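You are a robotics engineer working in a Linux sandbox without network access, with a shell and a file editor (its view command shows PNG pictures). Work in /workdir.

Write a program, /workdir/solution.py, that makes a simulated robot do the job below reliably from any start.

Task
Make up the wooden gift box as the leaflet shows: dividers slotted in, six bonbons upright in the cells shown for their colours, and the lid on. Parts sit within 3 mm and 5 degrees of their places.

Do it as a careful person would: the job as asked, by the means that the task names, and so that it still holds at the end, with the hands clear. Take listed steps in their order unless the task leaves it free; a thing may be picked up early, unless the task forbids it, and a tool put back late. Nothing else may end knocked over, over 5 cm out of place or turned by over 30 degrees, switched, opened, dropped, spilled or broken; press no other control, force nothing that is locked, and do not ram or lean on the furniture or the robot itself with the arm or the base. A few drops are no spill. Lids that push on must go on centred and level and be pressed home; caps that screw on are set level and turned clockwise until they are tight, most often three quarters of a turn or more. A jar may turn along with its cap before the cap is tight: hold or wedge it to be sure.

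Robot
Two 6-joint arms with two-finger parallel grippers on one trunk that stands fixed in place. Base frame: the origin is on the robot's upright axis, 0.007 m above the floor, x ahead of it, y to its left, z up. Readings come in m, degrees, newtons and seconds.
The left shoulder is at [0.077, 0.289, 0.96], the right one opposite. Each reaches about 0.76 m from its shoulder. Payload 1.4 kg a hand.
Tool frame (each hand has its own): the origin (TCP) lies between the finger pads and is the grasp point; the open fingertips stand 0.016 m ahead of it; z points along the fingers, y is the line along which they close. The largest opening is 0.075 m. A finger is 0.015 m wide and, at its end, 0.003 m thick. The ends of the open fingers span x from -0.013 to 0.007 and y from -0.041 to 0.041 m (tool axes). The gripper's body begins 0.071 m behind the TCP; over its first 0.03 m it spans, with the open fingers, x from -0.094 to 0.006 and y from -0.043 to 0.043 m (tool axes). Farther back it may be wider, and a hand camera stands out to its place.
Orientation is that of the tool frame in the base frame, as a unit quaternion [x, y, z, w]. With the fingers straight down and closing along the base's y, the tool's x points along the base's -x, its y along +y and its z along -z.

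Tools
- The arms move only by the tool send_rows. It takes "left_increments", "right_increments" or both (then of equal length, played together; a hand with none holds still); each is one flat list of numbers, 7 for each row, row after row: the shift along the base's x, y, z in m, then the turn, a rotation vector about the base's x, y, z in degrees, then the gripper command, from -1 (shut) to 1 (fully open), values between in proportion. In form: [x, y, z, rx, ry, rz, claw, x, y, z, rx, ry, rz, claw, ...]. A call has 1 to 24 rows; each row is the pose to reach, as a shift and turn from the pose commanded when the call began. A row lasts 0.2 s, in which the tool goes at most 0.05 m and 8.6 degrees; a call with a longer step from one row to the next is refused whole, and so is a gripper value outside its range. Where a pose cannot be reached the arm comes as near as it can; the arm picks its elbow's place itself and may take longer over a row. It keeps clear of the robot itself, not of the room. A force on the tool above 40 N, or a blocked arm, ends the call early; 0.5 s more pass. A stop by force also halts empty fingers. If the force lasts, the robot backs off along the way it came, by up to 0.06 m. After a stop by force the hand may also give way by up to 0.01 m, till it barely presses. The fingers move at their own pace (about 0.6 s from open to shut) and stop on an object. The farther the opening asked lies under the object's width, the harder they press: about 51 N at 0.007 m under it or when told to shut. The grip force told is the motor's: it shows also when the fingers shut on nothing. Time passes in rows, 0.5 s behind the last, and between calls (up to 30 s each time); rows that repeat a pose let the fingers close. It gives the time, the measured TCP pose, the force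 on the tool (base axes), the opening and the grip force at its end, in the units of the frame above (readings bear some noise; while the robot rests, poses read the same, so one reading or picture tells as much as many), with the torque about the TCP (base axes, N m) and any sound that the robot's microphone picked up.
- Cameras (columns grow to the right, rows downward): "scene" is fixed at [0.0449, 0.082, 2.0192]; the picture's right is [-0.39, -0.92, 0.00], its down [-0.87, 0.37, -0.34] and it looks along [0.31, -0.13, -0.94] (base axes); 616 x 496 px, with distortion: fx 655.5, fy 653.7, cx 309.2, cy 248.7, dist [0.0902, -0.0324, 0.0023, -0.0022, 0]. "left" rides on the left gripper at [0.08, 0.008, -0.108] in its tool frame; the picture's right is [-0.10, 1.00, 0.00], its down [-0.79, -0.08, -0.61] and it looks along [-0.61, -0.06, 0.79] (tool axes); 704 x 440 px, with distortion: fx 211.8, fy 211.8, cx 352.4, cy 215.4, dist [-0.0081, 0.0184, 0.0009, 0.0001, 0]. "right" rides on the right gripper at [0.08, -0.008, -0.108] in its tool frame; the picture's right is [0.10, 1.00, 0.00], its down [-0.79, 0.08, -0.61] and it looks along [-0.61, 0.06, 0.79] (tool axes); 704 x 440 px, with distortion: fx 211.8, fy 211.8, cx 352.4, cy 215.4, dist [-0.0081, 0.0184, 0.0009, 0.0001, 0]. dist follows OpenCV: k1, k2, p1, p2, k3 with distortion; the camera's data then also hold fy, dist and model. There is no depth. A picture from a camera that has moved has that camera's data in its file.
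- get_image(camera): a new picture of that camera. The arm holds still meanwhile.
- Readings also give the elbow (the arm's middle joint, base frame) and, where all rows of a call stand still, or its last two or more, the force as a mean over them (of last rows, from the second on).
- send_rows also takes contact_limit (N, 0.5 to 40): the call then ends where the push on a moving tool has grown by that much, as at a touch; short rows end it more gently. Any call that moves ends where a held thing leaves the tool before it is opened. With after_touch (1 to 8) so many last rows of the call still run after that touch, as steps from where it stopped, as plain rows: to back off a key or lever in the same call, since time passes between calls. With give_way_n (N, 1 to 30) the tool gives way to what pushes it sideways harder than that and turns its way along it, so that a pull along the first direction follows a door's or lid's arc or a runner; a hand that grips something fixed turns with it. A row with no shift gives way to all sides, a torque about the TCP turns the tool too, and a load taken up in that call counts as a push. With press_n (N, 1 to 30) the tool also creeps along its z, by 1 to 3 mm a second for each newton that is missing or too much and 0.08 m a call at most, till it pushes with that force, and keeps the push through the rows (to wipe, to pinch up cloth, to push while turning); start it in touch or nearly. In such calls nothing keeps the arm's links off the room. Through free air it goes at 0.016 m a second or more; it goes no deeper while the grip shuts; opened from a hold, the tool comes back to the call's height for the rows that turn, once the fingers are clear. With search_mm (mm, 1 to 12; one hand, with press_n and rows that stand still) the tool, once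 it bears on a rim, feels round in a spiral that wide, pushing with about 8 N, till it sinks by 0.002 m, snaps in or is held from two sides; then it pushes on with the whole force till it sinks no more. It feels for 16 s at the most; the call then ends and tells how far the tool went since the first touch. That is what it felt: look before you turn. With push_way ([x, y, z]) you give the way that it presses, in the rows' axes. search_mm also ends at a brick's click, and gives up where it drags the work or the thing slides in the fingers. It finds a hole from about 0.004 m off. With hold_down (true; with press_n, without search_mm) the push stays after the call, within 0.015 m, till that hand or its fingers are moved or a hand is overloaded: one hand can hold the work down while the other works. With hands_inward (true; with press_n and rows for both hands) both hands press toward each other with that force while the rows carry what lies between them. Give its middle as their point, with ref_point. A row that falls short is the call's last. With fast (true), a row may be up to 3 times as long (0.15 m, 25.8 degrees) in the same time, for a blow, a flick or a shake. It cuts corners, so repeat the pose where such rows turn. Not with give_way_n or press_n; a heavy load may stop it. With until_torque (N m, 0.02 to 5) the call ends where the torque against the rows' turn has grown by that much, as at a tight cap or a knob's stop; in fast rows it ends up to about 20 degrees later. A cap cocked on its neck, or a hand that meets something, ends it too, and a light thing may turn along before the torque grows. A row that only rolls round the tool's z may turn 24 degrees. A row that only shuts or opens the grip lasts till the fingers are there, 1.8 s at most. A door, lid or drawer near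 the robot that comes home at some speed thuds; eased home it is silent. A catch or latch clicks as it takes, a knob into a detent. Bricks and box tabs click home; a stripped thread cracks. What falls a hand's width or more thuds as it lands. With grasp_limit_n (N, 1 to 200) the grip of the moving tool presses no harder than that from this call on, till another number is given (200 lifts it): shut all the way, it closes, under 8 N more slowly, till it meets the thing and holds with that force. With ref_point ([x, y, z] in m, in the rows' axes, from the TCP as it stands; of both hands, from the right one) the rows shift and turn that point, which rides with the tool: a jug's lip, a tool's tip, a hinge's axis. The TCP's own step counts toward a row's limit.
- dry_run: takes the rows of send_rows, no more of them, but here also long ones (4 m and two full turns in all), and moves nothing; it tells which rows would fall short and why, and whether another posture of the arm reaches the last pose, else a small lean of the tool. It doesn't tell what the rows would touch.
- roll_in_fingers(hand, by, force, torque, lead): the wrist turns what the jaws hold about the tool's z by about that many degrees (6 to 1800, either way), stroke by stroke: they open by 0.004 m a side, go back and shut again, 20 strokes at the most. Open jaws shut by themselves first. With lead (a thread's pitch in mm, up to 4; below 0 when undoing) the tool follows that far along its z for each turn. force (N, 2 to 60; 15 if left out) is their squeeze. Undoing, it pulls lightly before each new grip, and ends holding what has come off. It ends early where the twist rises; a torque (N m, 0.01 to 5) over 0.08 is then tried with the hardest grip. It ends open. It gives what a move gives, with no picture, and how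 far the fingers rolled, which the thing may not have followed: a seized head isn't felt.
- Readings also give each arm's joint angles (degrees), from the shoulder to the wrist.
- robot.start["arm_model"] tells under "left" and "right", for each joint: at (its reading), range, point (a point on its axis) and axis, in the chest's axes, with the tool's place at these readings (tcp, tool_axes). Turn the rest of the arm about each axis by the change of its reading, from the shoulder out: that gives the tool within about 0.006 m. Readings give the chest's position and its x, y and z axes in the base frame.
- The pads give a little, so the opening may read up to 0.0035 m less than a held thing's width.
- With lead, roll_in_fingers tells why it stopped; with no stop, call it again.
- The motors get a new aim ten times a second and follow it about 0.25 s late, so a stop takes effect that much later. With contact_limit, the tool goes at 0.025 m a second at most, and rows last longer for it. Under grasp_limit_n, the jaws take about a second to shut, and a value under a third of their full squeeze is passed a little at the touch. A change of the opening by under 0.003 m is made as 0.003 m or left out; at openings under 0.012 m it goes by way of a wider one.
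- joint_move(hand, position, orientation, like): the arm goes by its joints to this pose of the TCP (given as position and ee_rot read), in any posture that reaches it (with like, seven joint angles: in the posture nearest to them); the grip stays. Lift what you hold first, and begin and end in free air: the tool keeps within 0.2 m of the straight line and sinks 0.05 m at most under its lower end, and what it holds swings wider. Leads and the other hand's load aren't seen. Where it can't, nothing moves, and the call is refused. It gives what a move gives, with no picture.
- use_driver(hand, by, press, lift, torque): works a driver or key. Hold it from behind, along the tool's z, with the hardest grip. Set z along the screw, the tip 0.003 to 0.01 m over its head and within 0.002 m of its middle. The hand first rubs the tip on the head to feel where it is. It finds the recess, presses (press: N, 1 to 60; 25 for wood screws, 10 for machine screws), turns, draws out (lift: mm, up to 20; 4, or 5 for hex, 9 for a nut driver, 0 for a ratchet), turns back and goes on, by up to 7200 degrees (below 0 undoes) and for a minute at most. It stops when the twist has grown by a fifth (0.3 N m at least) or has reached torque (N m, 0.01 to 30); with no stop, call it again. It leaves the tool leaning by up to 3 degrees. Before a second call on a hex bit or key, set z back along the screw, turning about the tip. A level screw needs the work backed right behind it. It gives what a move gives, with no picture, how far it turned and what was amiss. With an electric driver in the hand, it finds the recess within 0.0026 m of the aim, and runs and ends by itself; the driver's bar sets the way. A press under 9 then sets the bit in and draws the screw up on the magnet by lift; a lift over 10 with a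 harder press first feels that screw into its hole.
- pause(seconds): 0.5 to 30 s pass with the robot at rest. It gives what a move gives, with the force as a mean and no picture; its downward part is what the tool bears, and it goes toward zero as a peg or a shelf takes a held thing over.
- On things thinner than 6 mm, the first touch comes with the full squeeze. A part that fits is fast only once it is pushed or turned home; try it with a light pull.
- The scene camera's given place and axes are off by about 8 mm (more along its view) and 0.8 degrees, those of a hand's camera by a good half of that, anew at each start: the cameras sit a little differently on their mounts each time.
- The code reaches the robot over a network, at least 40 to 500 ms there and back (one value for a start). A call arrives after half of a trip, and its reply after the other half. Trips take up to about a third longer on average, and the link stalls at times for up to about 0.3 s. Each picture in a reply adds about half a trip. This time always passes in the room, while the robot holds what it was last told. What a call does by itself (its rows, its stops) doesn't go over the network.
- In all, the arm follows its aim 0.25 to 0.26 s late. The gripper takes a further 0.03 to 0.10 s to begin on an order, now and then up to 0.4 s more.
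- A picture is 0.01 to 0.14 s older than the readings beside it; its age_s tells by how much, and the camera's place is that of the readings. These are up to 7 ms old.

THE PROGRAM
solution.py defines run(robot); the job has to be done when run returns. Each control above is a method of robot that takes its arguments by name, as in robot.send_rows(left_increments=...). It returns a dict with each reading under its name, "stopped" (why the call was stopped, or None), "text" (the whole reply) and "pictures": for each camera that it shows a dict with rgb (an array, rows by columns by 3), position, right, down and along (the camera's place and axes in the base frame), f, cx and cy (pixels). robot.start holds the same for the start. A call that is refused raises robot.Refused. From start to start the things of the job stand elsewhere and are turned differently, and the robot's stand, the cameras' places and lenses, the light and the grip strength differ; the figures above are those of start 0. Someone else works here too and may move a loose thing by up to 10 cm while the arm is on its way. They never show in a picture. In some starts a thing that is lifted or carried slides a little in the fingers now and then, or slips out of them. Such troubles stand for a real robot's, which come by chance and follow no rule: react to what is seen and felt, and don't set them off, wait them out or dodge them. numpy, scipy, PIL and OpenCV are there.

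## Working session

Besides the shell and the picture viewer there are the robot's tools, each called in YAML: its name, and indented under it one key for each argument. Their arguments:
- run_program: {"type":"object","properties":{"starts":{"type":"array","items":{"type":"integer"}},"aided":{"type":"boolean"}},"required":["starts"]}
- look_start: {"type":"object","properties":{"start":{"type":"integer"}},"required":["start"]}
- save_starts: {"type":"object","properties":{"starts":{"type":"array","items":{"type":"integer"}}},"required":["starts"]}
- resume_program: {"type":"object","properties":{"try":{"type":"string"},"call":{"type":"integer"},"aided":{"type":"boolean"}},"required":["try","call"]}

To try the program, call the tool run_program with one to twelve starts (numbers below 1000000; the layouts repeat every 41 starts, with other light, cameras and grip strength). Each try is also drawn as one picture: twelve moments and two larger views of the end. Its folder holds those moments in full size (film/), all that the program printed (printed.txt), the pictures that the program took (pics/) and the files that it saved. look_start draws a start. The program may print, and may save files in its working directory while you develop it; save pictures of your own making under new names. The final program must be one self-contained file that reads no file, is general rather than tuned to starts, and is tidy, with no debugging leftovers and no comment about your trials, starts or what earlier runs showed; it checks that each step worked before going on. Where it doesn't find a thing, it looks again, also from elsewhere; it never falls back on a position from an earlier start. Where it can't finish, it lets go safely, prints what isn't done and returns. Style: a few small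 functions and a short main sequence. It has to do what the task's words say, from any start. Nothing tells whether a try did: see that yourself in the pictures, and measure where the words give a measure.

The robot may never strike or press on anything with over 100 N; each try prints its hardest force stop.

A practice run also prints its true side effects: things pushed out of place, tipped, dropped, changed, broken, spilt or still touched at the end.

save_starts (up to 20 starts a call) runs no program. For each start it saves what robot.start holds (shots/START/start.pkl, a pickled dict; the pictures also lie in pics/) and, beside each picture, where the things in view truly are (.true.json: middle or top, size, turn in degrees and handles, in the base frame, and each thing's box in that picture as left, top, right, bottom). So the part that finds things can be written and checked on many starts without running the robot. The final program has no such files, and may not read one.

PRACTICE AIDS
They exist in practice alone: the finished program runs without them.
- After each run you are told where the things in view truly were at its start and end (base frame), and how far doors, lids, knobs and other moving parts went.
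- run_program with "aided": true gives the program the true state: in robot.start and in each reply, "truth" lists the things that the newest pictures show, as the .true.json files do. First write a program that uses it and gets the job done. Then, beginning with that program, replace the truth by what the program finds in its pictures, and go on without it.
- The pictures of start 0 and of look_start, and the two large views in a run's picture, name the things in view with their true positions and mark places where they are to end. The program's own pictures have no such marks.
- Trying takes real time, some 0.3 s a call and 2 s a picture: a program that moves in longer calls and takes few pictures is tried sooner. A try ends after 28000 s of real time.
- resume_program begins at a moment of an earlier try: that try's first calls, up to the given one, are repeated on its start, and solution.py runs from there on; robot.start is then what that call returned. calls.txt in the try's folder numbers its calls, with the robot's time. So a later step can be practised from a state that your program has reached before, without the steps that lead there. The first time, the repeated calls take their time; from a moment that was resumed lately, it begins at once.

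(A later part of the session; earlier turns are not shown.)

```bash
cd /workdir; wc -l src/*.py; cat src/g_steps.py
```

```text
   99 src/a_geom.py
  208 src/b_shapes.py
  269 src/c_vision.py
  208 src/d_arm.py
  104 src/e_things.py
  191 src/f_bench.py
  560 src/g_steps.py
   45 src/h_main.py
 1684 total


# ---------------------------------------------------------------------------------- handling

# How near to its aim a part must be steered, along and about its axes.
ROUGHLY = (2.5, 2.5, 3, 3, 3, 3)
CLOSELY = (1.5, 1.3, 1.5, 2, 2, 1.5)
EXACTLY = (0.9, 0.9, 1.8, 2, 1.5, 0.8)

# How far a thing may be found to have shifted and turned in the fingers.
PLAY = {"box": (0.15, 0.2, 1, 0.5, 2, 0.5), "divider": (1.5, 0.2, 0.01, 0.5, 0.01, 0.5),
        "lid": (0.15, 0.2, 1, 0.5, 2, 0.5), "bonbon": (0.15, 0.2, 1, 0.01, 0.01, 0.01)}


def check_grasp(hand, view):
    """See that the thing is still in the fingers, and note if it has slid in them."""
    thing, before = hand.held, hand.tool @ hand.grasp
    if not hand.is_gripping():
        raise Trouble(f"the {thing.name} is not in the hand")
    with suppress(Trouble):
        frame, quality = fit(view, thing.shape, before, PLAY[thing.kind], pivot=hand.hold.spot)
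        points, pixels, _ = view.project(thing.shape, frame)
        if quality > 0.55 and norm(view.pixels(before, points) - pixels, axis=1).max() > 1:
            hand.grasp = inv(hand.tool) @ frame
    if thing.kind == "divider" and abs((inv(before) @ hand.tool @ hand.grasp)[0, 3]) > 1.2:
        raise Trouble(f"the {thing.name} has slid in the fingers")


def observe(bench, hand, goal):
    """Look at the goal, and at what the hand brings to the box."""
    view, before = hand.look(), goal.pose
    if not bench.find(bench.unobstructed(view, hand), goal) or norm(offsets_of(inv(before) @ goal.pose)) > 25:
        raise Trouble(f"the {goal.name} is not where it was")
    if hand.held and goal is bench.box:
        check_grasp(hand, bench.inside(view, hand.held, hand.tool @ hand.grasp))
    return view


def steer(bench, hand, goal, offset, tolerance):
    """Bring what the hand holds, or is about to hold, to this offset from the goal."""
    for lenience in (1, 1, 1.2, 1.4, 1.7, 2, 2):
        before = goal.pose
        hand.settle(before @ offset @ inv(hand.grasp))
        ray = unit(observe(bench, hand, goal).eye(goal.pose))
        if goal.soft and not goal.home:     # only its width tells how far off it is: pool the looks
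            change = (inv(before) @ goal.pose)[:3, 3]
            goal.place(before @ pose(change - ray * dot(ray, change) / 2))
        error = offsets_of(inv(goal.pose @ offset) @ hand.tool @ hand.grasp)
        if (abs(error) / tolerance).max() < lenience:
            return
        if error[2] > 5.5:
            break
    raise Trouble(f"the hand does not come into line with the {goal.name}")


def lead(bench, hand, *offsets, step=5, sway=0):
    """Take the held part through these offsets from the box."""
    hand.glide(*[bench.box.pose @ offset @ inv(hand.grasp) for offset in offsets], step=step, sway=sway)


def sink(bench, hand, *offsets, **manner):
    """Lead the held part down through these offsets; tells how far above the last one it stays."""
    lead(bench, hand, *offsets, **manner)
    observe(bench, hand, bench.box)
    height = (inv(bench.box.pose) @ hand.tool @ hand.grasp)[2, 3]
    if height > max(offsets[-1][2, 3] + 4, hand.held.seat[2, 3] + 2.5):
        raise Trouble(f"the {hand.held.name} is caught")
    return height - offsets[-1][2, 3]


def approach(bench, thing, plan):
    """Bring the open fingers round the thing as planned."""
    hand, hold, boxed = plan.hand, plan.hold, thing.home is bench.box
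    hand.hold, hand.grasp = hold, inv(hold.tool)
    above = shift(z=36 if boxed else 24) @ plan.facing @ hold.tool
    hand.spread = SNUG if boxed and thing.soft else hold.width + (8 if boxed else 16)
    hand.grip(hand.spread)
    bench.go(hand, thing.pose @ above)
    observe(bench, hand, thing)
    hand.glide(thing.pose @ above)
    if boxed:
        steer(bench, hand, thing, shift(z=14) @ plan.facing, EXACTLY)
        hand.glide(thing.pose @ plan.facing @ hold.tool, step=3)
        observe(bench, hand, thing)
        if (inv(thing.pose) @ hand.tool @ hand.grasp)[2, 3] > 3.5:
            raise Trouble(f"the fingers do not get down to the {thing.name}")
    else:   # a bonbon may stand lower than it looks, and must not be caught by its top
        steer(bench, hand, thing, shift(z=-1.5 * thing.round) @ plan.facing, CLOSELY)


def pick(bench, thing, plan):
    """Take hold of the thing as planned and lift it a little."""
    hand, hold = plan.hand, plan.hold
    thing.misses.append(thing.pose @ plan.facing @ hold.tool)
    approach(bench, thing, plan)
    if thing.soft:
        hand.pinch()
    else:
        hand.grip(0)
    if not hand.is_gripping():
        hand.grip(hand.spread, GENTLY)
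        if thing.soft:
            thing.lose(thing.pose)
        raise Trouble(f"the fingers have missed the {thing.name}")
    thing.misses.pop()
    error = offsets_of(inv(hand.tool @ hand.grasp @ hold.spot) @ thing.pose @ plan.facing @ hold.spot)
    hand.grasp = hand.grasp @ hold.spot @ displaced(error * [1, 0, 1, 0, 1, 0]) @ inv(hold.spot)
    hand.held, hand.taken_at = thing, hand.tool
    thing.place(thing.pose)
    bench.shape_rack()
    hand.glide(shift(z=16) @ hand.tool, step=6)


def let_go(hand):
    hand.grip(hand.spread, GENTLY if hand.held.soft else 200)
    hand.held = None
    hand.glide(shift(z=45) @ hand.tool)


def comes_free(bench, hand):
    """Draw the hand up out of the box, and go down again if the box has come along."""
    low = hand.tool
    hand.glide(shift(z=45) @ low)
    if bench.find(bench.unobstructed(hand.look(), hand), bench.box):
        return True
    hand.glide(low, step=5)
    return False


def slanted(seat, corner, inward, height, rise=0):
    """A pose over the seat in which one corner hangs lower than the next ones, by this rise."""
    sides = np.sign([*corner, 0])
    x, y = (np.degrees(rise / 2 / reach) if reach else 0 for reach in corner)
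    return seat @ pose(height * UP - inward * sides) @ turn(-y, x, about=(*corner, 0))


def square_up(bench, hand):
    """Stand the held divider on top of the rack, which straightens it, and see how it is held."""
    rack, shape, spot = bench.rack, hand.held.shape, hand.hold.spot
    locate(bench, rack)
    stand = max((shift(-26, 0, RACK_TOP) @ turn(z=angle) @ shift(x=-spot[0, 3]) for angle in (90, -90)),
                key=lambda stand: slack(hand.side, rack.pose @ stand @ hand.hold.tool))
    hand.grasp = inv(hand.hold.tool)
    bench.go(hand, rack.pose @ shift(z=45) @ stand @ hand.hold.tool, height=125)
    observe(bench, hand, rack)
    steer(bench, hand, rack, shift(z=35) @ stand, ROUGHLY)
    hand.glide(rack.pose @ stand @ hand.hold.tool, step=4)
    hand.press(16)
    observe(bench, hand, rack)
    frame = levelled(inv(rack.pose) @ hand.tool @ inv(hand.hold.tool))
    frame = rack.pose @ shift(z=RACK_TOP - frame[2, 3]) @ frame
    view, slips = hand.look(), np.arange(-15, 15, 0.5)
    wood = sample(view.colour("slat"), view.pixels(frame, grid(slips + shape.blocks[0, 0, 0], [0], [0])))
    frame = frame @ shift(x=slips[np.cumsum(wood).argmin()])
    hand.grasp = inv(hand.tool) @ fit(view, shape, frame, (2, 0.3, 0.1, 0.5, 0.1, 0.5), (3, 2, 1.5))[0]


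def notch_shift(view, frame):
    """How far from its place the long divider's near notch is seen, as a dark line across it."""
    shifts = np.arange(-8, 4.1, 0.25)
    light = sample(view.tones[..., 0], view.pixels(frame, grid(shifts - CELL_X / 2, [0], [SLAT - 1.2])))
    return shifts[np.argmin(light - blurred(light, 10).ravel())]


def insert_long(bench, hand, seat):
    """Dip one end into its groove and draw it to the groove's back, so that the other end fits."""
    at = partial(slanted, shift(z=RIM - FLOOR) @ seat, (-LONG, 0))
    steer(bench, hand, bench.box, at(1.4, 4, 10), EXACTLY)
    sink(bench, hand, at(1.4, -3.5, 10), at(-3, -4, 10), step=1, sway=1)
    if all(sink(bench, hand, at(-2, -6, 10), at(-6, -14, 10), step=0.7, sway=1.2) > 1.3 for _ in range(3)):
        raise Trouble("the long divider rests on the rim")
    if abs(notch_shift(hand.look(), hand.tool @ hand.grasp)) > 2.2:
        raise Trouble("the long divider has turned in the fingers")
    sink(bench, hand, at(0, -17), shift(z=-2.5) @ seat, step=2.5)
    let_go(hand)


def insert_short(bench, hand, seat):
    """Slip the divider between the walls end first, then set its notch over the long one's."""
    at = partial(slanted, shift(z=RIM - FLOOR) @ seat, (-SHORT, 0))
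    steer(bench, hand, bench.box, at(5, 5, 12), ROUGHLY)
    sink(bench, hand, at(5, -6, 12), at(-3, -6, 12), at(-7, -6, 6), at(-7, -8), step=3)
    steer(bench, hand, bench.box, shift(z=SLAT + 4) @ seat, (2, 0.9, 2.5, 2, 2, 1))
    sink(bench, hand, shift(z=6) @ seat, step=1.2, sway=1.2)
    sink(bench, hand, shift(z=-2.5) @ seat, step=3)
    let_go(hand)


def insert_bonbon(bench, hand, seat):
    """Lower the bonbon into the middle of its cell."""
    bonbon = hand.held
    steer(bench, hand, bench.box, shift(z=22) @ seat, (2.5, 1.3, 3, 3, 3, 3))
    steer(bench, hand, bench.box, shift(z=2.4) @ seat, (0.7, 0.6, 1.2, 3, 3, 3))
    bench.mishaps += hand.squeeze > FIRMLY
    hand.release()
    if not comes_free(bench, hand):
        hand.close_on(bonbon)
        hand.held = bonbon
        raise Trouble("the box has come up with the fingers")


def insert_lid(bench, hand, seat):
    """Dip one corner of the lid's plug into the box, draw it into the corner, and press it home."""
    at = partial(slanted, shift(z=PLUG) @ seat, (-64, -43))
    steer(bench, hand, bench.box, at(3.5, 4, 9), CLOSELY)
    lead(bench, hand, at(3.5, -4, 9), at(-2, -4.5, 9), at(-4, -6.5), step=2.5)
    hand.press(20)
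    let_go(hand)


# ------------------------------------------------------------------------------- making room

def free_places(bench, *movable, size=(72, 50)):
    """Places for a thing of this half size once these things are moved, and how tight each one is."""
    spots = patches(bench.table)

    def cells(frames, points):
        return (moved(frames, points) - spots[0, 0])[..., 1::-1] / PATCH

    for thing in movable:
        bench.bare |= (abs(moved(inv(thing.pose), spots)[..., :2]) < (82, 60)).all(-1) & (bench.top > 0)
    free = np.uint8(bench.bare)
    for thing in bench.things:
        if (thing.home or thing) not in movable and not thing.lost:
            cv2.fillConvexPoly(free, cv2.convexHull(np.int32(cells(thing.pose, thing.shape.points).round())), 0)
    room = PATCH * cv2.distanceTransform(free, cv2.DIST_L2, 5)
    middles = spots[::2, ::2][room[::2, ::2] > size[1] + 5]
    places = np.concatenate([pose(middles) @ turn(z=angle) for angle in range(0, 360, 15)])
    gaps = sample(room, cells(places, dots(ring(*size, 0)))).min(1)
    return places[gaps > 14], np.maximum(35 - gaps[gaps > 14], 0) / 4


def filling_costs(bench, places):
    return sum(least_costs(bench, part, places @ part.seat) * (0.3 if part.round else 1)
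               for part in bench.parts if not part.done)


def best_place(bench, *movable):
    """The free place at which the box is filled most easily, and what that costs."""
    places, costs = free_places(bench, *movable)
    carrying = least_costs(bench, bench.box, places)
    costs += filling_costs(bench, places) + np.where(carrying < 100, 3 + carrying / 10, np.inf)
    costs += norm((places - bench.box.pose)[:, :2, 3], axis=1) / 200
    return min(zip(costs, places), key=itemgetter(0), default=(np.inf, None))


def carry(bench, thing, place):
    """Set the box or the lid down at another place on the table."""
    locate(bench, thing)
    plan = best_plan(bench, thing, place)
    hand = plan.hand
    if not hand.held:
        pick(bench, thing, plan)
        hand.grasp = hand.grasp @ inv(plan.facing)
        hand.hold = plan.hold._replace(spot=plan.facing @ plan.hold.spot, tool=plan.facing @ plan.hold.tool)
    place = place @ best_plan(bench, thing, place).way
    bench.go(hand, shift(z=14) @ place @ inv(hand.grasp))
    check_grasp(hand, hand.look())
    hand.glide(shift(z=-1) @ place @ inv(hand.grasp), step=3)
    thing.place(place)
    let_go(hand)
    observe(bench, hand, thing)


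def make_room(bench):
    """Set the box where the hands can fill it; on a crowded table the lid makes way for it."""
    box, lid = bench.box, bench.parts[-1]
    for thing in [box] + bench.parts:
        locate(bench, thing)
    staying = filling_costs(bench, np.array([box.pose]))[0]
    moving, place = best_place(bench, box)
    swapping, lid_place = best_place(bench, box, lid)
    if swapping + 10 < min(staying, moving):
        places, costs = free_places(bench, lid)
        costs += least_costs(bench, lid, places) + 100 * (norm((places - lid_place)[:, :2, 3], axis=1) < 185)
        if costs.min(initial=100) < 100:
            persist(carry, bench, lid, places[costs.argmin()])
            moving, place = best_place(bench, box)
    if moving < staying:
        persist(carry, bench, box, place)


# ------------------------------------------------------------------------------------ checks

def cameras_over(bench, spot, hand=None):
    """Bring a hand's camera over the spot from several sides, as nearly from above as the arms allow."""
    tilts, yaws = grid(range(0, 41, 5), range(0, 360, 15)).T
    tools = np.array([spot @ turn(z=yaw) @ turn(y=-tilt) for tilt, yaw in zip(tilts, yaws)])
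    tools = tools @ DOWN @ shift(-50, 0, -72)
    off_picture = np.clip((inv(tools) @ bench.box.pose)[:, 0, 3], 0, 100)
    costs = tilts / 10 + off_picture / 60 + [strain(one, tools) + (one is not hand) for one in bench.hands]
    for _ in range(3 if costs.min() < np.inf else 0):
        which, best = np.unravel_index(costs.argmin(), costs.shape)
        bench.go(bench.hands[which], tools[best])
        yield bench.hands[which]
        costs[:, abs(wrapped(yaws - yaws[best])) < 40] += 5


def looks_into(bench, hand, cell):
    return (observe(bench, one, bench.box) for one in cameras_over(bench, cell, hand))


def looks_at_lid(bench, hand, seat):
    for height in (45, 65, 85):
        bench.go(hand, shift(z=height) @ seat @ hand.hold.tool)
        yield hand.look()


def check_divider(bench, divider, view, seat):
    """How far a divider is seen to be askew; its top is lighter and redder than what lies beside it."""
    box, angles = bench.box, np.arange(-16, 16.1, 0.5)
    points = grid(np.linspace(-0.9, 0.9, 40) * divider.shape.blocks[0, 1, 0], [0, -3.2, 3.2], [SLAT])
    pixels = view.pixels(box.pose @ seat @ [turn(z=angle) for angle in angles], points)
    glow = (sample(view.tones, pixels) @ [0.5, 1, 0]).reshape(len(angles), -1, 3)
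    ridge = np.clip(glow @ [1, -0.5, -0.5], -0.3, 0.3).mean(1)
    if ridge.max() < 0.04:
        return None
    divider.place(box.pose @ seat @ turn(z=angles[ridge.argmax()] / 2), box)
    return 0.6 * abs(angles[ridge.argmax()])


def note_in_cell(bench, bonbon, cell, view, frame):
    """How far from its cell's middle a bonbon is. The fingers fit in only about there, and draw it there."""
    cell = bench.box.pose @ cell
    frame = inv(cell) @ frame
    ray = view.eye(cell) - frame[:3, 3] - 15 * UP
    offset = (frame[:3, 3] - ray * frame[2, 3] / ray[2])[:2]
    spot = np.where(np.arange(2) == abs(offset).argmax(), offset, np.clip(offset, -0.7, 0.7))
    bonbon.place(cell @ shift(*spot) @ turn(z=90 * round(heading(frame) / 90)), bench.box)
    return norm(offset)


def check_bonbon(bench, bonbon, view, seat):
    """How far from the middle of its cell a bonbon is seen to stand."""
    view = bench.inside(view, bonbon, bench.box.pose @ seat)
    guesses = bench.box.pose @ seat @ pose(grid([0, -4, 4], [0, -4, 4], [0]))
    frame, quality = best_match(view, bonbon.shape, guesses, (3, 3, 3, 0.01, 0.01, 0.01))
    if quality < 0.7 or norm((frame - guesses[0])[:2, 3]) > 15:     # a tipped one matches poorly
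        return None
    return note_in_cell(bench, bonbon, seat, view, frame)


def check_lid(bench, lid, view, seat):
    """How far the lid is seen to stand proud or to slope."""
    seat = bench.box.pose @ seat
    frame, _ = best_match(view, LID, [seat], (3, 3, 3, 2, 2, 2))
    if frame is None:
        return None
    lid.place(frame)
    return max((inv(seat) @ frame)[2, 3], lean(inv(seat) @ frame))


def misfit(bench, part):
    """How far a part that has been put in is seen to be from its seat, in mm or degrees."""
    locate(bench, bench.box)
    hand, seat = part.plan.hand, part.seat @ part.plan.way
    for view in (looks_at_lid if part.shape is LID else looks_into)(bench, hand, bench.box.pose @ seat):
        error = part.check(bench, part, view, seat)
        if error is not None:
            return error
    part.lose(bench.box.pose @ part.seat)
    return np.inf


# ---------------------------------------------------------------------------- strayed bonbons

def recognise(bonbon, view, places, least):
    """The bonbon, standing or tipped, if the view shows it this clearly near one of these places."""
    guesses = [place @ turn(z=angle) for place in places for angle in range(0, 360, 12)]
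    clearness, shape, frame = match_tipped(view, bonbon.shape.ways_to_lie, guesses, 7)
    if clearness < least:
        return None
    found, bonbon.tipped.shape = bonbon.tipped if shape.tilt else bonbon, shape
    found.place(frame)
    return found


def seek_in_cell(bench, bonbon, cell, least):
    for view in looks_into(bench, None, bench.box.pose @ cell):
        view = bench.inside(aside_from(view, bench.bonbons), bonbon, bench.box.pose @ cell)
        found = recognise(bonbon, view, [bench.box.pose @ cell], least)
        if found:
            note_in_cell(bench, found, cell, view, found.pose)
            return found
    return None


def seek(bench, bonbon, near, least):
    """The bonbon as it is seen from above at about this place, standing or tipped, if it is there."""
    near = shift(*near[:2, 3], bench.table + DISH / 2)
    for other in bench.bonbons:
        if abs((inv(bench.box.pose @ other.seat) @ near)[:2, 3]).max() < 23:
            return seek_in_cell(bench, bonbon, other.seat, least)
    around = bench.top & (norm(patches(near[2, 3]) - near[:3, 3], axis=-1) < 110)
    for hand in cameras_over(bench, near):
        view = aside_from(hand.look(), [bench.box, bench.rack, *bench.bonbons])
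        places = [place for shape in bonbon.shape.ways_to_lie
                  for place in sweep(view, shape, near[2, 3], around)[:1]]
        found = places and recognise(bonbon, view, places, least)
        if found:
            return found
    return None


def likely_places(bench, bonbon, near):
    """Where a bonbon that was lost here may be: on the spot, in a free cell, or where its colour shows."""
    def distance(place):
        return norm((place - near)[:2, 3])

    yield near
    cells = [bench.box.pose @ other.seat for other in bench.bonbons if not other.done]
    yield from sorted((cell for cell in cells if 20 < distance(cell) < 110), key=distance)
    places = pose(patches(bench.table)[bench.top > 0])
    votes = sum(np.clip(colour_score(view, bonbon.shape.spots, places) - 0.3, 0, 0.5)
                for view in looks_around(bench, near))
    for _ in range(3):
        if votes.max() > 0.7:
            yield places[votes.argmax()]
            votes[norm(places - places[votes.argmax()], axis=(1, 2)) < 30] = 0


def stand_up(bench, tipped):
    """Lay a tipped bonbon where there is room and reach, and turn it back toward its base."""
    hold, = holds((0, 0, 8), 180, 28.4, 0, [38])
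    raised = grounded(turn(y=-58, about=(0, 0, 14)), tipped.shape.points) @ hold.tool
    places, costs = free_places(bench, size=(50, 15))
    places = places @ shift(x=-35)
    here = (norm((places - tipped.pose)[:, :2, 3], axis=1) < 10) & (places[:, :3, 0] @ tipped.pose[:3, 0] > 0.98)
    here &= not any(hand.held for hand in bench.hands)
    costs += np.where(here, 0, 8 + least_costs(bench, tipped, places))
    costs = costs + [strain(hand, places @ hold.tool) + strain(hand, places @ raised) for hand in bench.hands]
    if costs.min(initial=100) >= 100:
        raise Impossible("there is no room to stand up a tipped bonbon")
    which, best = np.unravel_index(costs.argmin(), costs.shape)
    if not here[best]:
        carry(bench, tipped, places[best])
    hand = bench.hands[which]
    pick(bench, tipped, Plan(hand, np.eye(4), hold, np.eye(4)))
    hand.glide(shift(z=12) @ tipped.pose @ raised, shift(z=-1) @ tipped.pose @ raised, step=6)
    let_go(hand)


def track_down(bench, bonbon):
    """The bonbon as it is found, standing or tipped; a faint likeness will do only as a last resort."""
    bonbon.lose(bonbon.pose)
    for least in (0.83, 0.75):
        for near in likely_places(bench, bonbon, bonbon.pose):
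            found = seek(bench, bonbon, near, least)
            if found:
                return found
    raise Impossible(f"the {bonbon.name} is nowhere to be seen")


def recover(bench, bonbon):
    """Find a bonbon that has got away, and see that it stands upright."""
    for _ in range(8):
        if not any(hand.held for hand in bench.hands) and track_down(bench, bonbon) is bonbon:
            return
        bonbon.home, bonbon.offset, bonbon.lost = bonbon.tipped, np.eye(4), True
        stand_up(bench, bonbon.tipped)
    raise Impossible(f"the {bonbon.name} will not stand")


# ------------------------------------------------------------------------------------- steps

def put_in(bench, part):
    """Fetch the part, unless a hand holds it already, and set it into its seat."""
    locate(bench, bench.box)
    if part.round and part.lost:
        persist(recover, bench, part)
    if part.kind == "divider" and part.lost:
        raise Impossible(f"the {part.name} has fallen, and only an upright one can be taken")
    locate(bench, part)
    if not is_feasible(bench, part):
        make_room(bench)
    plan = best_plan(bench, part, bench.box.pose @ part.seat)
    hand, seat = plan.hand, part.seat @ plan.way
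    if not hand.held:
        pick(bench, part, plan)
    elif part.kind == "divider":
        square_up(bench, hand)
    above = shift(z=RIM + 14 - seat[2, 3]) @ seat
    bench.go(hand, bench.box.pose @ above @ inv(hand.grasp))
    observe(bench, hand, bench.box)
    steer(bench, hand, bench.box, above, 4)
    part.insert(bench, hand, seat)
    part.plan = plan


def put_back(bench, hand):
    with suppress(Trouble):
        bench.go(hand, shift(z=10) @ hand.taken_at)
        hand.press(5)
        let_go(hand)


def back_off(bench):
    """Lift the hands clear of everything, and note if one has lost what it held."""
    bench.mishaps += 1
    for hand in bench.hands:
        with suppress(Trouble):
            part, spot = hand.held, (inv(bench.box.pose) @ hand.tool @ hand.grasp)[:3, 3]
            if part in bench.parts and (abs(spot) < (72, 50, RIM)).all() and not comes_free(bench, hand):
                hand.release()
                raise Impossible(f"the {part.name} is stuck in the box")
            if hand.tool[2, 3] < bench.table + 75:
                hand.glide(shift(z=bench.table + 80 - hand.tool[2, 3]) @ hand.tool, step=6)
        if hand.held:
            hand.close_on(hand.held)
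            if not hand.is_gripping():
                hand.held.lose(hand.tool @ hand.grasp)
                if hand.opening > 1:    # it hangs askew
                    put_back(bench, hand)
                hand.held = None


def persist(step, bench, *arguments):
    """Do the step, backing off and trying again when it goes wrong."""
    for _ in range(8):
        try:
            return step(bench, *arguments)
        except Trouble as trouble:
            print("Trying again:", trouble)
            back_off(bench)
    raise Impossible("a step went wrong too often")


def install(bench, part):
    """Put the part in, and again until it is seen to sit well; tells whether it had to be handled."""
    for tries, allowed in enumerate((2.5, 2.2, 2.3, 2.5, 2.7, 2.9)):
        if tries:
            persist(put_in, bench, part)
        error = persist(misfit, bench, part) if part.plan else np.inf
        part.done = error < allowed or error < 2.7 and not is_feasible(bench, part)
        if part.done:
            part.error = error
            return tries > 0
        bench.mishaps += part.plan is not None
    raise Impossible(f"the {part.name} will not sit in its place")


def fill(bench, parts):
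    """Install the parts in order; go over those put in before after any mishap, and at the end."""
    for _ in range(25):
        bench.mishaps = 0
        handled = [install(bench, part) for part in parts if not bench.mishaps]
        if not any(handled) and not bench.mishaps:
            return
    raise Impossible("the parts keep nudging each other")


def stand_clear(bench):
    """Set down what a hand may still hold where it came from, and take both hands away."""
    for hand in bench.hands:
        if hand.held:
            put_back(bench, hand)
        with suppress(Trouble):
            hand.travel(station(hand, PARKED), bench.table + 110)
```

```bash
cd /workdir; cat src/d_arm.py src/e_things.py
```

```text
# -------------------------------------------------------------------------------------- arms

DOWN = turn(y=180)
REACH = 510     # from the shoulder to the wrist's first joint
GENTLY = 1      # newtons of grip on a bonbon
FIRMLY = 4.2    # from a firmer grip the fingers spring far apart when they open
SNUG = 31.2     # the opening that just clears a bonbon


def hand_pose(x, y, z, yaw=0, tilt=0):
    """The tool pose whose fingertips reach down to this point, turned and leaning back."""
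    height = z + 6 * abs(np.sin(np.radians(tilt)))
    return shift(x, y, height) @ turn(z=yaw) @ turn(y=-tilt) @ DOWN @ shift(z=-TIP)


def posture(side, tools):
    """A point on each of the arm's six joint axes, and those axes, at these tool poses."""
    x, z = tools[..., :3, 0], tools[..., :3, 2]
    wrist = tools[..., :3, 3] - 43.8 * x - 166.2 * z
    foot = np.broadcast_to([60.0, 300 * side, 960], wrist.shape)
    out = unit((wrist - foot) * [1, 1, 0])
    across = np.cross(UP, out)
    down = unit(z - dot(z, across) * across)
    shoulder, cuff = foot + 20 * out, wrist - 74 * down
    way = unit(cuff - shoulder)
    span = dot(cuff - shoulder, way)
    ahead = np.minimum((span ** 2 + 264 ** 2 - 252.2 ** 2) / (2 * span), 264)
    elbow = shoulder + ahead * way + np.sqrt(264 ** 2 - ahead ** 2) * np.cross(way, across)
    return ([foot, shoulder, elbow, cuff, wrist, wrist],
            [np.cross(out, across), across, across, across, np.cross(down, across), z])


def slack(side, tools):
    """How far these tool poses lie inside the arm's limits, in mm or degrees."""
    (_, shoulder, elbow, cuff, _, _), (_, across, _, _, _, z) = posture(side, tools)
    down = unit(z - dot(z, across) * across)
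    bend = np.arccos(np.clip(dot(unit(cuff - elbow), down), -1, 1))
    roll = np.arctan2(dot(tools[..., :3, 0], across), dot(tools[..., :3, 1], across))
    ahead, _, high = np.split(moved(tools, [(80, 0, -108)])[..., 0, :], 3, -1)
    off_body = np.maximum(ahead - 192, np.minimum(ahead - 140, high - 866))     # of the camera
    return np.concatenate([REACH - norm(cuff - shoulder, axis=-1, keepdims=True), off_body,
                           99 - np.degrees(bend), 112 - abs(np.degrees(roll))], -1).min(-1)


def within_reach(side, tools):
    """These tool poses, drawn in toward the shoulder where the arm is too short for them."""
    (_, shoulder, _, cuff, _, _), _ = posture(side, tools)
    excess = np.maximum(norm(cuff - shoulder, axis=-1, keepdims=True) - REACH - 2, 0)
    return pose(excess * unit((shoulder - cuff) * [1, 1, 0])) @ tools


def skewing(side, tools, errors):
    """The motion of the tool that these errors of the joints' angles make."""
    motion = np.eye(4)
    for point, axis, error in zip(*posture(side, tools), errors):
        motion = motion @ displaced(np.concatenate([point, axis * error], -1)) @ pose(-point)
    return motion


def eased(count):
    return (1 - np.cos(np.linspace(0, np.pi, int(np.ceil(count * np.pi / 2)) + 2)[1:])) / 2


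def straight(start, end, step):
    """Poses from start to end, setting off and arriving gently, at most `step` apart."""
    change = offsets_of(inv(start) @ end)
    shares = eased(max(norm(change[:3]) / step, norm(change[3:]) / min(step / 2, 7)))
    return list(start @ displaced(shares[:, None] * change))


def in_rows(start, path):
    """The path's poses, with more between any that lie too far apart for one row."""
    for end in path:
        change = offsets_of(inv(start) @ end)
        count = int(max(norm(change[:3]) / 49, norm(change[3:]) / 8.5)) + 1
        yield from start @ displaced(np.linspace(0, change, count + 1)[1:])
        start = end


def swing(side, start, end):
    """Poses from start to end that turn the hand the way round that its wrist allows."""
    def values(tool):
        across = posture(side, tool)[1][1]
        facing = np.degrees(np.arctan2(-across[0], across[1]))
        yaw, *rest = Rotation.from_matrix((tool @ DOWN)[:3, :3]).as_euler("ZYX", degrees=True)
        return np.r_[tool[:3, 3], facing + wrapped(yaw - facing), rest]

    change = values(end) - values(start)
    rows = values(start) + eased(max(norm(change[:3]) / 40, abs(change[3:]).sum() / 7))[:, None] * change
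    return list(pose(rows[:, :3], Rotation.from_euler("ZYX", rows[:, 3:], degrees=True).as_matrix()) @ DOWN)


class Hand:
    """One arm with its gripper and camera."""

    def __init__(self, robot, name, side):
        self.robot, self.name, self.side = robot, name, side
        self.errors, self.cast, self.claw, self.spread = np.zeros(6), 0, 1.0, 75
        self.held, self.hold, self.grasp, self.taken_at = None, None, np.eye(4), None
        self.note(robot.start)
        self.command, self.sag = self.reading, np.zeros(3)
        self.mount = inv(self.reading) @ camera_pose(robot.start["pictures"][name])

    def note(self, reply):
        axes = Rotation.from_quat(reply[self.name + "_ee_rot"]).as_matrix()
        self.reading = pose(np.array(reply[self.name + "_position"]) * 1000, axes)
        self.opening = reply[self.name + "_gripper_width"] * 1000
        self.squeeze = reply[self.name + "_grip_force"]

    @property
    def tool(self):
        return skewing(self.side, self.reading, self.errors) @ self.reading

    def send(self, rows, **limits):
        try:
            reply = self.robot.send_rows(**{self.name + "_increments": np.ravel(rows).tolist()}, **limits)
        except self.robot.Refused as refusal:
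            raise Trouble(f"the {self.name} arm refuses to move: {refusal}") from None
        self.note(reply)
        return reply

    def follow(self, path, **limits):
        """Take the tool through these poses, allowing for the joints' errors and their sag."""
        aims = path = np.array(path)
        for _ in range(4):
            aims = inv(skewing(self.side, aims, self.errors)) @ path
        aims = list(in_rows(self.command, within_reach(self.side, pose(-self.sag) @ aims)))
        for some in np.array_split(aims, (len(aims) + 23) // 24):
            turns = Rotation.from_matrix((some @ inv(self.command))[:, :3, :3]).as_rotvec(degrees=True)
            rows = np.c_[(some - self.command)[:, :3, 3] / 1000, turns, [self.claw] * len(some)]
            reply = self.send(rows, **limits)
            self.command = self.reading
            if reply["stopped"]:
                raise Trouble(f"the {self.name} hand was stopped: {reply['stopped']}")
            if "out of reach" in reply["text"]:
                return
            self.command = some[-1]

    def allow_for_lag(self, share):
        self.sag += share * np.clip((self.reading - self.command)[:3, 3] - self.sag, -5, 5)

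    def glide(self, *targets, step=10, sway=0, **limits):
        """Go straight from target to target, swaying this far to either side on the way."""
        stops = [self.tool, *targets]
        path = [tool for start, end in zip(stops, targets) for tool in straight(start, end, step)]
        path = [tool @ shift(y=sway * np.sin((len(path) - i) * np.pi / 4)) for i, tool in enumerate(path)]
        self.follow(path + stops[-1:], **limits)

    def settle(self, target):
        """Come down on the target from above: the joints' friction then acts alike each time."""
        self.glide(shift(z=7) @ target, target, step=3)
        self.allow_for_lag((0.8, 0.9, 0.55))

    def press(self, force):
        """Push straight down with about this many newtons, and ease off again."""
        with suppress(Trouble):
            self.glide(shift(z=-20) @ self.tool, step=2, contact_limit=force)
        self.glide(shift(z=-2) @ self.tool)

    def travel(self, target, height):
        """Go to the target, with the tool no lower than this height on the way across."""
        for _ in range(3):
            start, end = (shift(z=max(0, height - p[2, 3])) @ p for p in (self.tool, target))
            self.follow(straight(self.tool, start, 15) + swing(self.side, start, end)
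                        + straight(end, target, 15) + [target])
            if norm((self.tool - target)[:3, 3]) < 50:
                self.allow_for_lag(0.4)
                return
            to_easy_reach = unit([380, 200 * self.side] - self.tool[:2, 3])
            self.glide(shift(*30 * to_easy_reach) @ self.tool)
        raise Trouble(f"the {self.name} hand does not get where it should")

    def grip(self, opening, force=200):
        self.claw = min(opening / 37.5 - 1, 1.0)
        self.send([0, 0, 0, 0, 0, 0, self.claw] * 3, grasp_limit_n=force)

    def close_on(self, thing):
        self.grip(0, GENTLY if thing.soft else 200)

    def release(self):
        """Open just clear of a bonbon, by the least step that the fingers make, and keep firmly there."""
        for _ in range(3):
            wanted = max(self.opening + 2.8, SNUG - 1)
            self.grip(wanted, GENTLY)
            if self.opening > wanted - 0.8:
                break
        self.grip(wanted)
        self.held = None

    def pinch(self):
        """Close on a bonbon from close by, and anew if the grip turns out rather firm."""
        for _ in range(5):
            self.grip(SNUG)
            self.grip(0, GENTLY)
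            if self.squeeze < FIRMLY:
                break

    def is_gripping(self):
        return self.hold.least < self.opening < self.hold.width + 1.2

    def view(self, picture, reading):
        tool = skewing(self.side, reading, self.errors) @ reading
        return View(picture, tool @ self.mount, self.cast).without(tool, gripper_hulls(self.opening))

    def look(self):
        return self.view(self.robot.get_image(camera=self.name)["pictures"][self.name], self.reading)


# ------------------------------------------------------------------------------------ things

Hold = namedtuple("Hold", "spot tool width least cost")
Plan = namedtuple("Plan", "hand facing hold way")


class Thing:
    """A thing of the job: where it was last seen, how to hold it, and its seat in the box."""

    def __init__(self, name, shape, holds=(), seat=np.eye(4), insert=None, check=None, tipped=None):
        self.name, self.shape, self.holds, self.seat = name, shape, holds, seat
        self.insert, self.check = insert, check
        self.tipped = tipped                        # a bonbon as it is when it has tipped over
        self.kind = name.split()[-1]
        self.soft, self.round = self.kind == "bonbon", isinstance(shape, Dome)
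        self.home, self.offset = None, np.eye(4)    # what it stands in, and its pose there
        self.misses = []                            # tool poses in which it could not be taken
        self.lost, self.done, self.plan, self.error = True, False, None, None

    @property
    def pose(self):
        return self.home.pose @ self.offset if self.home else self.offset

    def place(self, frame, home=None):
        self.home, self.offset, self.lost = home, inv(home.pose) @ frame if home else frame, False

    def lose(self, near):
        self.home, self.offset, self.lost = None, near, True


def holds(place, yaw, width, best_tilt, tilts, cost=0, roll=0, least=None):
    tips = pose(place) @ turn(z=yaw)
    return [Hold(tips @ shift(z=4), tips @ turn(x=roll) @ hand_pose(0, 0, 0, 0, tilt), width,
                 least or 0.9 * width - 1.9, cost + ((tilt - best_tilt) / 10) ** 2) for tilt in tilts]


def strain(hand, tools):
    """A cost that grows as these poses, and the way down to them, near the arm's limits."""
    room = np.minimum(slack(hand.side, tools), slack(hand.side, shift(z=45) @ tools))
    return np.interp(room, (0, 5, 10, 20), (12, 2, 0.5, 0), left=np.inf)


def crowding(frame, hold):
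    """A cost for fingers in a bonbon's cell: they must pass the rim, and lean off a wall beside them."""
    cell, tool = (frame[:2, 3] / (CELL_X, CELL_Y)).round(), frame @ hold.tool
    outline = moved(tool, FINGER_PROFILE)
    room = np.min((64.8, 43.4) - abs(outline[outline[:, 2] < RIM, :2]))
    sideways, roll = cell @ tool[:2, 1].round(), np.sign(tool[2, 1].round(1))
    off_middle = abs((frame[:2, 3] - cell * (CELL_X, CELL_Y)) @ tool[:2, 1])
    if room < 2 or off_middle > 1 or sideways and roll != sideways:
        return np.inf
    return max(5 - room, 0) / 2 + (2 + 4 * abs(tool[0, 1]) if sideways else abs(roll))


def hindrance(bench, bonbon, tools):
    """A cost for what stands in the way of the open fingers, or of the camera's sight of the bonbon."""
    others = np.vstack([moved(other.pose, other.shape.points) for other in bench.things
                        if other is not bonbon and not other.lost])
    others = others[norm(others - bonbon.pose[:3, 3], axis=1) < 30 + others[:, 2] - bench.table]
    gaps = others[:, None, None] - moved(tools, along(finger_edges(44) + [((0, 0, TIP), (30, 0, -30))], 6)[0])
    return ((norm(gaps[..., :2], axis=-1) < 5) & (gaps[..., 2] > -3)).any(0).sum(-1)


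def plans(bench, thing, seats):
    """All ways to take the thing to these seats, each with its costs."""
    def turns(step):
        return [turn(z=angle) for angle in range(0, 360, max(step, thing.shape.symmetry))]

    facings, frames = turns(90 if thing.home else 15), thing.pose
    if thing.home is bench.box and thing in bench.parts:    # it goes along with the box
        frames = (seats @ inv(thing.seat) @ thing.offset)[..., None, :, :]
    in_hand = [(hand, hand.hold) for hand in bench.hands if hand.held is thing]
    usable = [hand for hand in bench.hands if not (hand.held and thing.kind in ("box", "lid"))]
    for hand, hold in in_hand or product(usable, thing.holds):
        tools = thing.pose @ facings @ hold.tool
        costs = strain(hand, frames @ facings @ hold.tool) + [hold.cost + abs(heading(t)) / 200 for t in tools]
        costs += sum(2 * (norm((tools - tool)[:, :3, :3], axis=(1, 2)) < 0.2) for tool in thing.misses)
        if thing.soft and thing.home:
            costs += [crowding(frame, hold) for frame in thing.offset @ facings]
        elif thing.soft:
            costs += hindrance(bench, thing, tools)
        for way in turns(90):
            cost = (0 if in_hand else costs.min(-1)) + (crowding(thing.seat @ way, hold) if thing.soft else 0)
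            if np.min(cost) < np.inf:
                tools = seats @ way @ hold.tool
                yield (cost + strain(hand, tools) - slack(hand.side, tools) / 500,
                       Plan(hand, facings[costs.argmin() % len(facings)], hold, way))


def best_plan(bench, thing, seat):
    cost, plan = min(plans(bench, thing, seat), key=itemgetter(0), default=(np.inf, None))
    if cost == np.inf:
        raise Impossible(f"no hand can take the {thing.name} to its place")
    return plan


def least_costs(bench, thing, seats):
    return np.min([np.full(len(seats), 100.0)] + [cost for cost, _ in plans(bench, thing, seats)], 0)


def is_feasible(bench, part):
    return least_costs(bench, part, np.array([bench.box.pose @ part.seat]))[0] < 100
```

```bash
cd /workdir; grep -n "" runs/062_start308/out.txt | awk -F: '{print}' | sed -n '/#357/,/#456/p' | cut -c1-330
```

```text
140:  #357 box [ 14.  -24.4  50.2  16.3   7.4 -75. ] q 0.99 F [ 1 -1  0] z -0.0
141: SEAT #357 short divider 0.3 [ 0.   0.   0.  -0.  -0.   0.3] T[ 0.3 -1.4  1. ] 3 0.00
142:  #359 box [  4.4   1.3  50.8  15.3   8.8 -61.3] q 0.99 F [ 0  2 -1] z -0.3
143: SEAT #359 green bonbon 0.8 [0.2 0.9] T[-0.2  1.   0.5] 0 1.00
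144:  #361 box [24.2  2.5 48.1  8.2 15.3 -1.4] q 0.99 F [ 0 -1  0] z 0.6
145: SEAT #361 brown bonbon 0.5 [ 0.3 -0.5] T[ 0.5 -1.3  0.5] 0 0.96
146:  #365 box [ 24.5 -29.6  50.7   5.8  14.8  14.8] q 0.94 F [-2 -3  0] z 2.2
147: SEAT #365 pink bonbon 0.8 [-0.8 -0.1] T[-1.3 -0.3  0.5] 0 0.91
148:  #370 box [ 34.2   0.3  53.   16.1   8.2 -75.2] q 0.88 F [0 0 0] z -0.1
149: SEAT #370 orange bonbon 0.6 [0.9 0.1] T[-0.1  0.1  0.5] 0 1.00
150:  #375 box [ -15.4  -27.9   45.9   22.6   -5.9 -150. ] q 0.99 F [1 0 0] z 3.5
151: SEAT #375 white bonbon 0.7 [0.1 0.7] T[0.  1.5 0.5] 0 1.00
152: PICK #375 purple bonbon left at [313.  -52.5 729.9] tilt 10 yaw -0 to yaw 36 roll -8
153:  #381 purple bonbon [-1.2  2.2 24.  -0.2  0.3 -0.1] q 1.00 F [1 0 0] z 5.0
154:  #384 purple bonbon [-1.1  0.   0.7 -0.1  0.1  0.1] q 0.89 F [1 0 1] z 4.1
155:  #386 purple bonbon [-0.8 -0.6 -1.7 -0.1  0.1  0.1] q 0.92 F [ 0 -2  1] z 4.5
156:   #390 TEXT ["left joints allow a turn about the tool's z of: [200.0, -40.0]", 'stopped in row 14 (left hand): the held thing left the tool; the commanded pose is now the measured one']
157:Trying again: the left hand was stopped: stopped in row 14 (left hand): the held thing left the tool; the commanded pose is now the measured one
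158: BACK #390
159:  #393 box [ 0.3  2.1 53.8  6.1 10.7 28.4] q 1.00 F [-2  1  0] z 0.1
160:  #395 box [  4.9 -33.1  54.5  10.    8.1 -15.4] q 0.99 F [0 0 1] z 0.3
161:  #399 box [-57.   22.5  49.8  -7.7  17.2 102.9] q 0.97 F [1 1 0] z 3.2
162: SEEK #399 pu [354  48] None 0.48 t146 ('T', [324, 3, 747], 88)
163: SEEK #423 pu [345   5] ('ti', [342, 5, -104], '') 1.09 t88 ('T', [324, 3, 747], 88)
164: CARRY tipped bonbon [ 342    5 -104] [ 304  184 -135]
165: PICK #423 tipped bonbon right at [342.7   5.2 732.1] tilt -20 yaw 76 to yaw -144 roll 0
166:  #429 tipped bonbon [ 0.   1.2 25.   0.6 -0.1 -0.2] q 1.22 F [0 1 0] z 4.7
167:  #432 tipped bonbon [ 1.9 -0.1  4.5  0.5 -0.3 -0.1] q 1.14 F [-1 -1  1] z 3.0
168:  #434 tipped bonbon [ 3.6 -0.4  1.4  0.3 -0.3 -0.1] q 1.16 F [0 0 1] z 1.6
169:  #436 tipped bonbon [-0.5  0.4  0.8  0.5 -0.   0. ] q 1.17 F [1 0 0] z 2.4
170:  #445 tipped bonbon [ 0.4  0.1 32.8  0.2 -0.2  0.6] q 1.29 F [ 0  0 -1] z 7.6
171: PICK #445 tipped bonbon left at [306.3 187.  734.5] tilt -38 yaw 45 to yaw -144 roll 0
172:   #450 TEXT ["left hand out of reach, approached as far as the arm can: row 5 (row 5: the arm would meet the robot's body; short by 0.004 m and 1.0 degrees)", "left joints allow a turn about the tool's z of: [0.0, -40.0]"]
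173:  #451 tipped bonbon [-17.6 -13.8  59.4   0.1  -2.8  -3.9] q 1.22 F [-1  0  0] z 3.4
174:   #452 TEXT ["left hand out of reach, approached as far as the arm can: row 2 (row 2: the arm would meet the robot's body; short by 0.006 m and 1.0 degrees)", "left joints allow a turn about the tool's z of: [0.0, -40.0]"]
175:   #453 TEXT ["left hand out of reach, approached as far as the arm can: row 6 (row 6: the arm would meet the robot's body; short by 0.005 m and 0.0 degrees)", "left joints allow a turn about the tool's z of: [0.0, -40.0]"]
176:  #454 tipped bonbon [-19.  -13.2  57.4  -0.   -2.7  -3.5] q 1.23 F [-1  2  1] z 4.5
177:Trying again: the hand does not come into line with the tipped bonbon
178: BACK #454
179: SEEK #456 pu [299 182] ('ti', [301, 185, -142], '') 1.18 t88 ('T', [284, 181, 747], 88)
```

```bash
cd /workdir; grep -l dry_run dev/*.py | head; cat dev/mk.sh; cat src/h_main.py; cat src/f_bench.py
```

```text
dev/x5.py
cd /workdir; cat src/*.py $1 dev/tail.py > solution.py; python3 -c "import solution"
# --------------------------------------------------------------------------------------- job

LEAFLET = (("green", "brown", "pink"),
           ("orange", "white", "purple"))


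def dividers():
    middle = holds((0, 0, 8.5), 0, 3, 18, range(-10, 41, 5))
    beside_notch = [hold for tilt in range(0, 41, 5) for hold in holds((11 + tilt / 7, 0, 8.5), 0, 3, 20, [tilt])]
    yield Thing("long divider", divider_shape(LONG), middle, shift(z=FLOOR), insert_long, check_divider)
    for x in (-CELL_X / 2, CELL_X / 2):
        yield Thing("short divider", divider_shape(SHORT), beside_notch, shift(x, 0, FLOOR) @ turn(z=90),
                    insert_short, check_divider)


def bonbons():
    upright = [hold for roll, tilt in product((-8, 0, 8), range(10, 41, 5))
               for hold in holds((0, 0, 11.8 - tilt / 16), 0, 28.4, 13, [tilt], roll=roll)]
    any_way = [hold for roll, yaw in product((-8, 0, 8), range(0, 360, 30))
               for hold in holds((0, 0, 9), yaw, 31, 13, range(10, 41, 10),
                                 {180: 0, 90: 1, 270: 1, 0: 3}.get(yaw, 5), roll, least=21)]
    for y, row in zip((CELL_Y, -CELL_Y), LEAFLET):
        for x, colour in zip((CELL_X, 0, -CELL_X), row):
            yield Thing(colour + " bonbon", Dome(colour), upright, shift(x, y, FLOOR),
                        insert_bonbon, check_bonbon, Thing("tipped bonbon", None, any_way))


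def box_lid():
    by_handle = holds((0, 0, 16), 0, 13.2, 20, range(10, 41, 5))
    by_handle += holds((0, 0, 16), 90, 47.2, 20, range(10, 46, 5), cost=1)
    return Thing("lid", LID, by_handle, shift(z=RIM - PLUG), insert_lid, check_lid)


def run(robot):
    contents, lid = [*dividers(), *bonbons()], box_lid()
    bench = Bench(robot, contents + [lid])
    try:
        persist(survey, bench)
        persist(make_room, bench)
        fill(bench, contents)
        install(bench, lid)
        print("Done. Seen off their places by:", ", ".join(f"{p.name} {p.error:.1f}" for p in bench.parts))
    except (Trouble, Impossible) as reason:
        print(f"Stopping, as {reason}. Not in place:", ", ".join(p.name for p in bench.parts if not p.done))
    stand_clear(bench)
# ------------------------------------------------------------------------------ the work place

# Where the left hand looks over the table from (x, y, z, yaw, tilt); the right one mirrors them.
LOOKOUTS = [(320, 300, 930, -30, 5), (400, 200, 890, 25, 15), (440, 60, 890, -15, 20),
            (320, 40, 920, -45, 5), (290, 130, 920, 5, 0)]
PARKED = (300, 420, 930, 0, 5)
RESTING = (20, 20, 3, 0.7, 0.7, 10)


class Bench:
    """The hands, and what is known of the table and the things on it."""

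    def __init__(self, robot, parts):
        self.hands = [Hand(robot, "left", 1), Hand(robot, "right", -1)]
        self.parts, self.table, self.mishaps = parts, 740.0, 0
        self.bonbons = [part for part in parts if part.round]
        self.top = self.bare = None     # maps of the table's top, and of where nothing stands on it
        self.box = Thing("box", BOX, [hold for y in (-46.9, 46.9)
                                      for hold in holds((0, y, RIM - 12), 0, 7, 20, range(0, 46, 5))])
        self.rack = Thing("rack", None)
        self.things = [self.box, self.rack] + parts
        for divider, slot in zip(parts, RACK_SLOTS):
            divider.place(slot, self.rack)
        self.shape_rack()

    def shape_rack(self):
        self.rack.shape = rack_shape([(p.shape, p.offset) for p in self.parts if p.home is self.rack])

    def go(self, hand, target, height=76):
        """Take the hand to the target above everything on the table, with the other one aside."""
        for other in self.hands:
            if other is not hand and norm((other.tool - station(other, PARKED))[:3, 3]) > 40:
                other.travel(station(other, PARKED), self.table + 110)
        hand.travel(target, self.table + (90 if hand.held is self.box else height))

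    def find(self, view, thing):
        """Note where the view shows the thing; tells whether it does."""
        if thing.home:
            if self.find(view, thing.home) and thing.home is self.rack:
                frame, _ = fit(view, thing.shape, thing.pose, (2, 0.3, 0.1, 6, 0.1, 0.3))
                thing.offset = thing.offset @ shift(x=(inv(thing.pose) @ frame)[0, 3])
            return not thing.home.lost
        frame = self.resting_pose(view, thing)
        thing.lost = frame is None
        if not thing.lost:
            turned, symmetry = heading(inv(frame) @ thing.pose), thing.shape.symmetry
            thing.place(frame @ turn(z=symmetry * round(turned / symmetry)))
        return not thing.lost

    def resting_pose(self, view, thing):
        """Where the view shows a loose thing, if it does; away from its last place it must match well."""
        if isinstance(thing.shape, TippedDome):
            clearness, _, frame = match_tipped(view, [thing.shape], [thing.pose], 12)
            return frame if clearness > 0.45 else None
        height = thing.pose[2, 3] - self.table
        if abs(height) < 20:
            guesses = [shift(z=0 if thing.soft else np.clip(height, 0, 3) - height) @ levelled(thing.pose)]
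        else:
            guesses = [thing.pose] if thing.shape is LID else []    # it may lie on the box
        frame, quality = best_match(view, thing.shape, guesses, RESTING)
        if quality < 0.8:
            guesses += sweep(view, thing.shape, self.table, self.top)
            frame, quality = best_match(view, thing.shape, guesses, RESTING)
        expected = quality > 0 and norm((frame - thing.pose)[:3, 3]) < 25
        return frame if quality > (0.6 if expected else 0.8) else None

    def green(self, view):
        """The map of where the view shows the bare table top."""
        return sample(view.colour("table"), view.pixels(np.eye(4), patches(self.table))) > 0.3

    def unobstructed(self, view, hand):
        """The hand's view, less what it holds and the near side of the table behind the robot's stand."""
        if hand.held:
            view = view.without(hand.tool @ hand.grasp, hand.held.shape.hulls)
        if view.camera[0, 3] < 200:
            near = patches(self.table)[(self.green(view).sum(1) > 5).argmax(), 0, 0]
            view = view.without(shift(near, view.camera[1, 3], self.table),
                                [grid([-120, 0], range(-150, 151, 50), [0])])
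        return view

    def inside(self, view, thing, frame):
        """The view of a thing at this pose in the box, less what stands before it."""
        eye, spot = view.eye(self.box.pose), (inv(self.box.pose) @ frame)[:3, 3]
        walls = [] if thing.shape is LID else list(BOX.blocks[:4])
        hulls = []
        if thing.soft:
            walls += [moved(part.seat, part.shape.blocks[0]) for part in self.parts[:3] if part.done]
            hulls += [moved(part.offset, part.shape.points) for part in self.bonbons
                      if part.home is self.box and norm(eye - part.offset[:3, 3]) < norm(eye - spot) - 10]
        for wall in walls:
            axis, middle = np.ptp(wall, axis=0).argmin(), wall.mean(0)
            if ((eye - middle) * np.sign(middle - spot))[axis] > -4:
                hulls.append(grid(*wall.T))
        return view.without(self.box.pose, hulls)


def aside_from(view, things):
    """The view, less those of these things whose place is known."""
    for thing in things:
        if not thing.lost:
            view = view.without(thing.pose, thing.shape.hulls)
    return view


def station(hand, values):
    return hand_pose(*np.multiply(values, [1, hand.side, 1, hand.side, 1]))


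def calibrate(bench, sightings):
    """Find the joints' errors that make all views agree, with things level and on one table."""
    if all(thing.round for _, thing, _, _ in sightings):
        raise Trouble("the box, the rack and the lid are nowhere to be seen")
    hands, things, readings, seen = map(np.array, zip(*sightings))
    flat = np.array([not thing.round for thing in things])

    def places(errors):
        frames = readings @ seen
        for hand, own in zip(bench.hands, errors.reshape(2, 6)):
            mine = hands == hand
            frames[mine] = skewing(hand.side, readings, own)[mine] @ frames[mine]
        return frames

    def disagreement(errors):
        frames = places(errors)
        apart = [frames[things == thing, :3, 3] - np.median(frames[things == thing, :3, 3], 0)
                 for thing in dict.fromkeys(things)]
        return np.r_[np.vstack(apart).ravel() / 2.5, np.degrees(frames[flat, :2, 2]).ravel() / 0.7,
                     (frames[flat, 2, 3] - np.median(frames[flat, 2, 3])) / 2,
                     errors / np.tile([1, 1.5, 1.5, 3, 3, 3], 2)]

    errors = least_squares(disagreement, np.zeros(12), loss="soft_l1").x
    for hand, own in zip(bench.hands, errors.reshape(2, 6)):
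        hand.errors = own
    frames = places(errors)
    bench.table = np.median(frames[flat, 2, 3])
    rays = (frames - readings @ [hand.mount for hand in hands])[:, :3, 3]
    frames[~flat, :3, 3] += (rays * (bench.table + DISH - frames[:, 2:3, 3]) / rays[:, 2:])[~flat]
    for thing in dict.fromkeys(things):
        own = frames[things == thing]
        thing.place(levelled(min(own, key=lambda frame: norm(own - frame, axis=(1, 2)).sum())))


def map_table(bench, shots):
    """Note where the shots show the table's top to be bare, and how far it extends."""
    bench.bare = np.any([bench.green(Hand.view(*shot)) for shot in shots], 0)
    outlines, _ = cv2.findContours(np.uint8(bench.bare), cv2.RETR_EXTERNAL, cv2.CHAIN_APPROX_SIMPLE)
    bench.top = cv2.fillConvexPoly(np.zeros(bench.bare.shape, np.uint8),
                                   cv2.convexHull(max(outlines, key=cv2.contourArea)), 1)


def sightings_in(bench, shots):
    """What these shots show: the hand, the thing, the hand's reading and the thing's pose from there."""
    for hand, picture, reading in shots:
        view = hand.view(picture, reading)
        for thing in [thing for thing in bench.things if not thing.home]:
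            freedom = (20, 20, 12, 0.1, 0.1, 0.1) if thing.round else (20, 20, 12, 4, 4, 10)
            guesses = [thing.pose] * (not thing.lost) + sweep(view, thing.shape, bench.table, bench.top)
            frame, quality = best_match(view, thing.shape, guesses, freedom)
            if quality > (0.85 if thing.round else 0.75):
                yield hand, thing, reading, hand.mount @ inv(view.camera) @ frame


def survey(bench):
    """Look over the table with both hands: find the things, the bare top and the arms' errors."""
    shots = []
    for hand in bench.hands:
        for lookout in LOOKOUTS:
            bench.go(hand, station(hand, lookout))
            shots.append((hand, hand.look().picture, hand.reading))
        pictures = [picture for owner, picture, _ in shots if owner is hand]
        hand.mount, hand.cast = find_mount(pictures, hand.mount, hand.opening), table_tone(pictures)
    map_table(bench, shots)
    for _ in range(2):      # once the errors are roughly known, more is found in the same pictures
        calibrate(bench, list(sightings_in(bench, shots)))
        map_table(bench, shots)


def looks_around(bench, near):
    """Views from one lookout after another, first with the hand that is nearer to this place."""
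    for hand in sorted(bench.hands, key=lambda hand: norm((hand.tool - near)[:3, 3])):
        for lookout in [] if hand.held else LOOKOUTS[::-1]:
            bench.go(hand, station(hand, lookout))
            yield hand.look()


def locate(bench, thing):
    """Look for the thing if it is not where it was last seen."""
    thing = thing.home or thing
    if thing.lost and not any(bench.find(view, thing) for view in looks_around(bench, thing.pose)):
        raise Impossible(f"the {thing.name} is nowhere to be seen")
```

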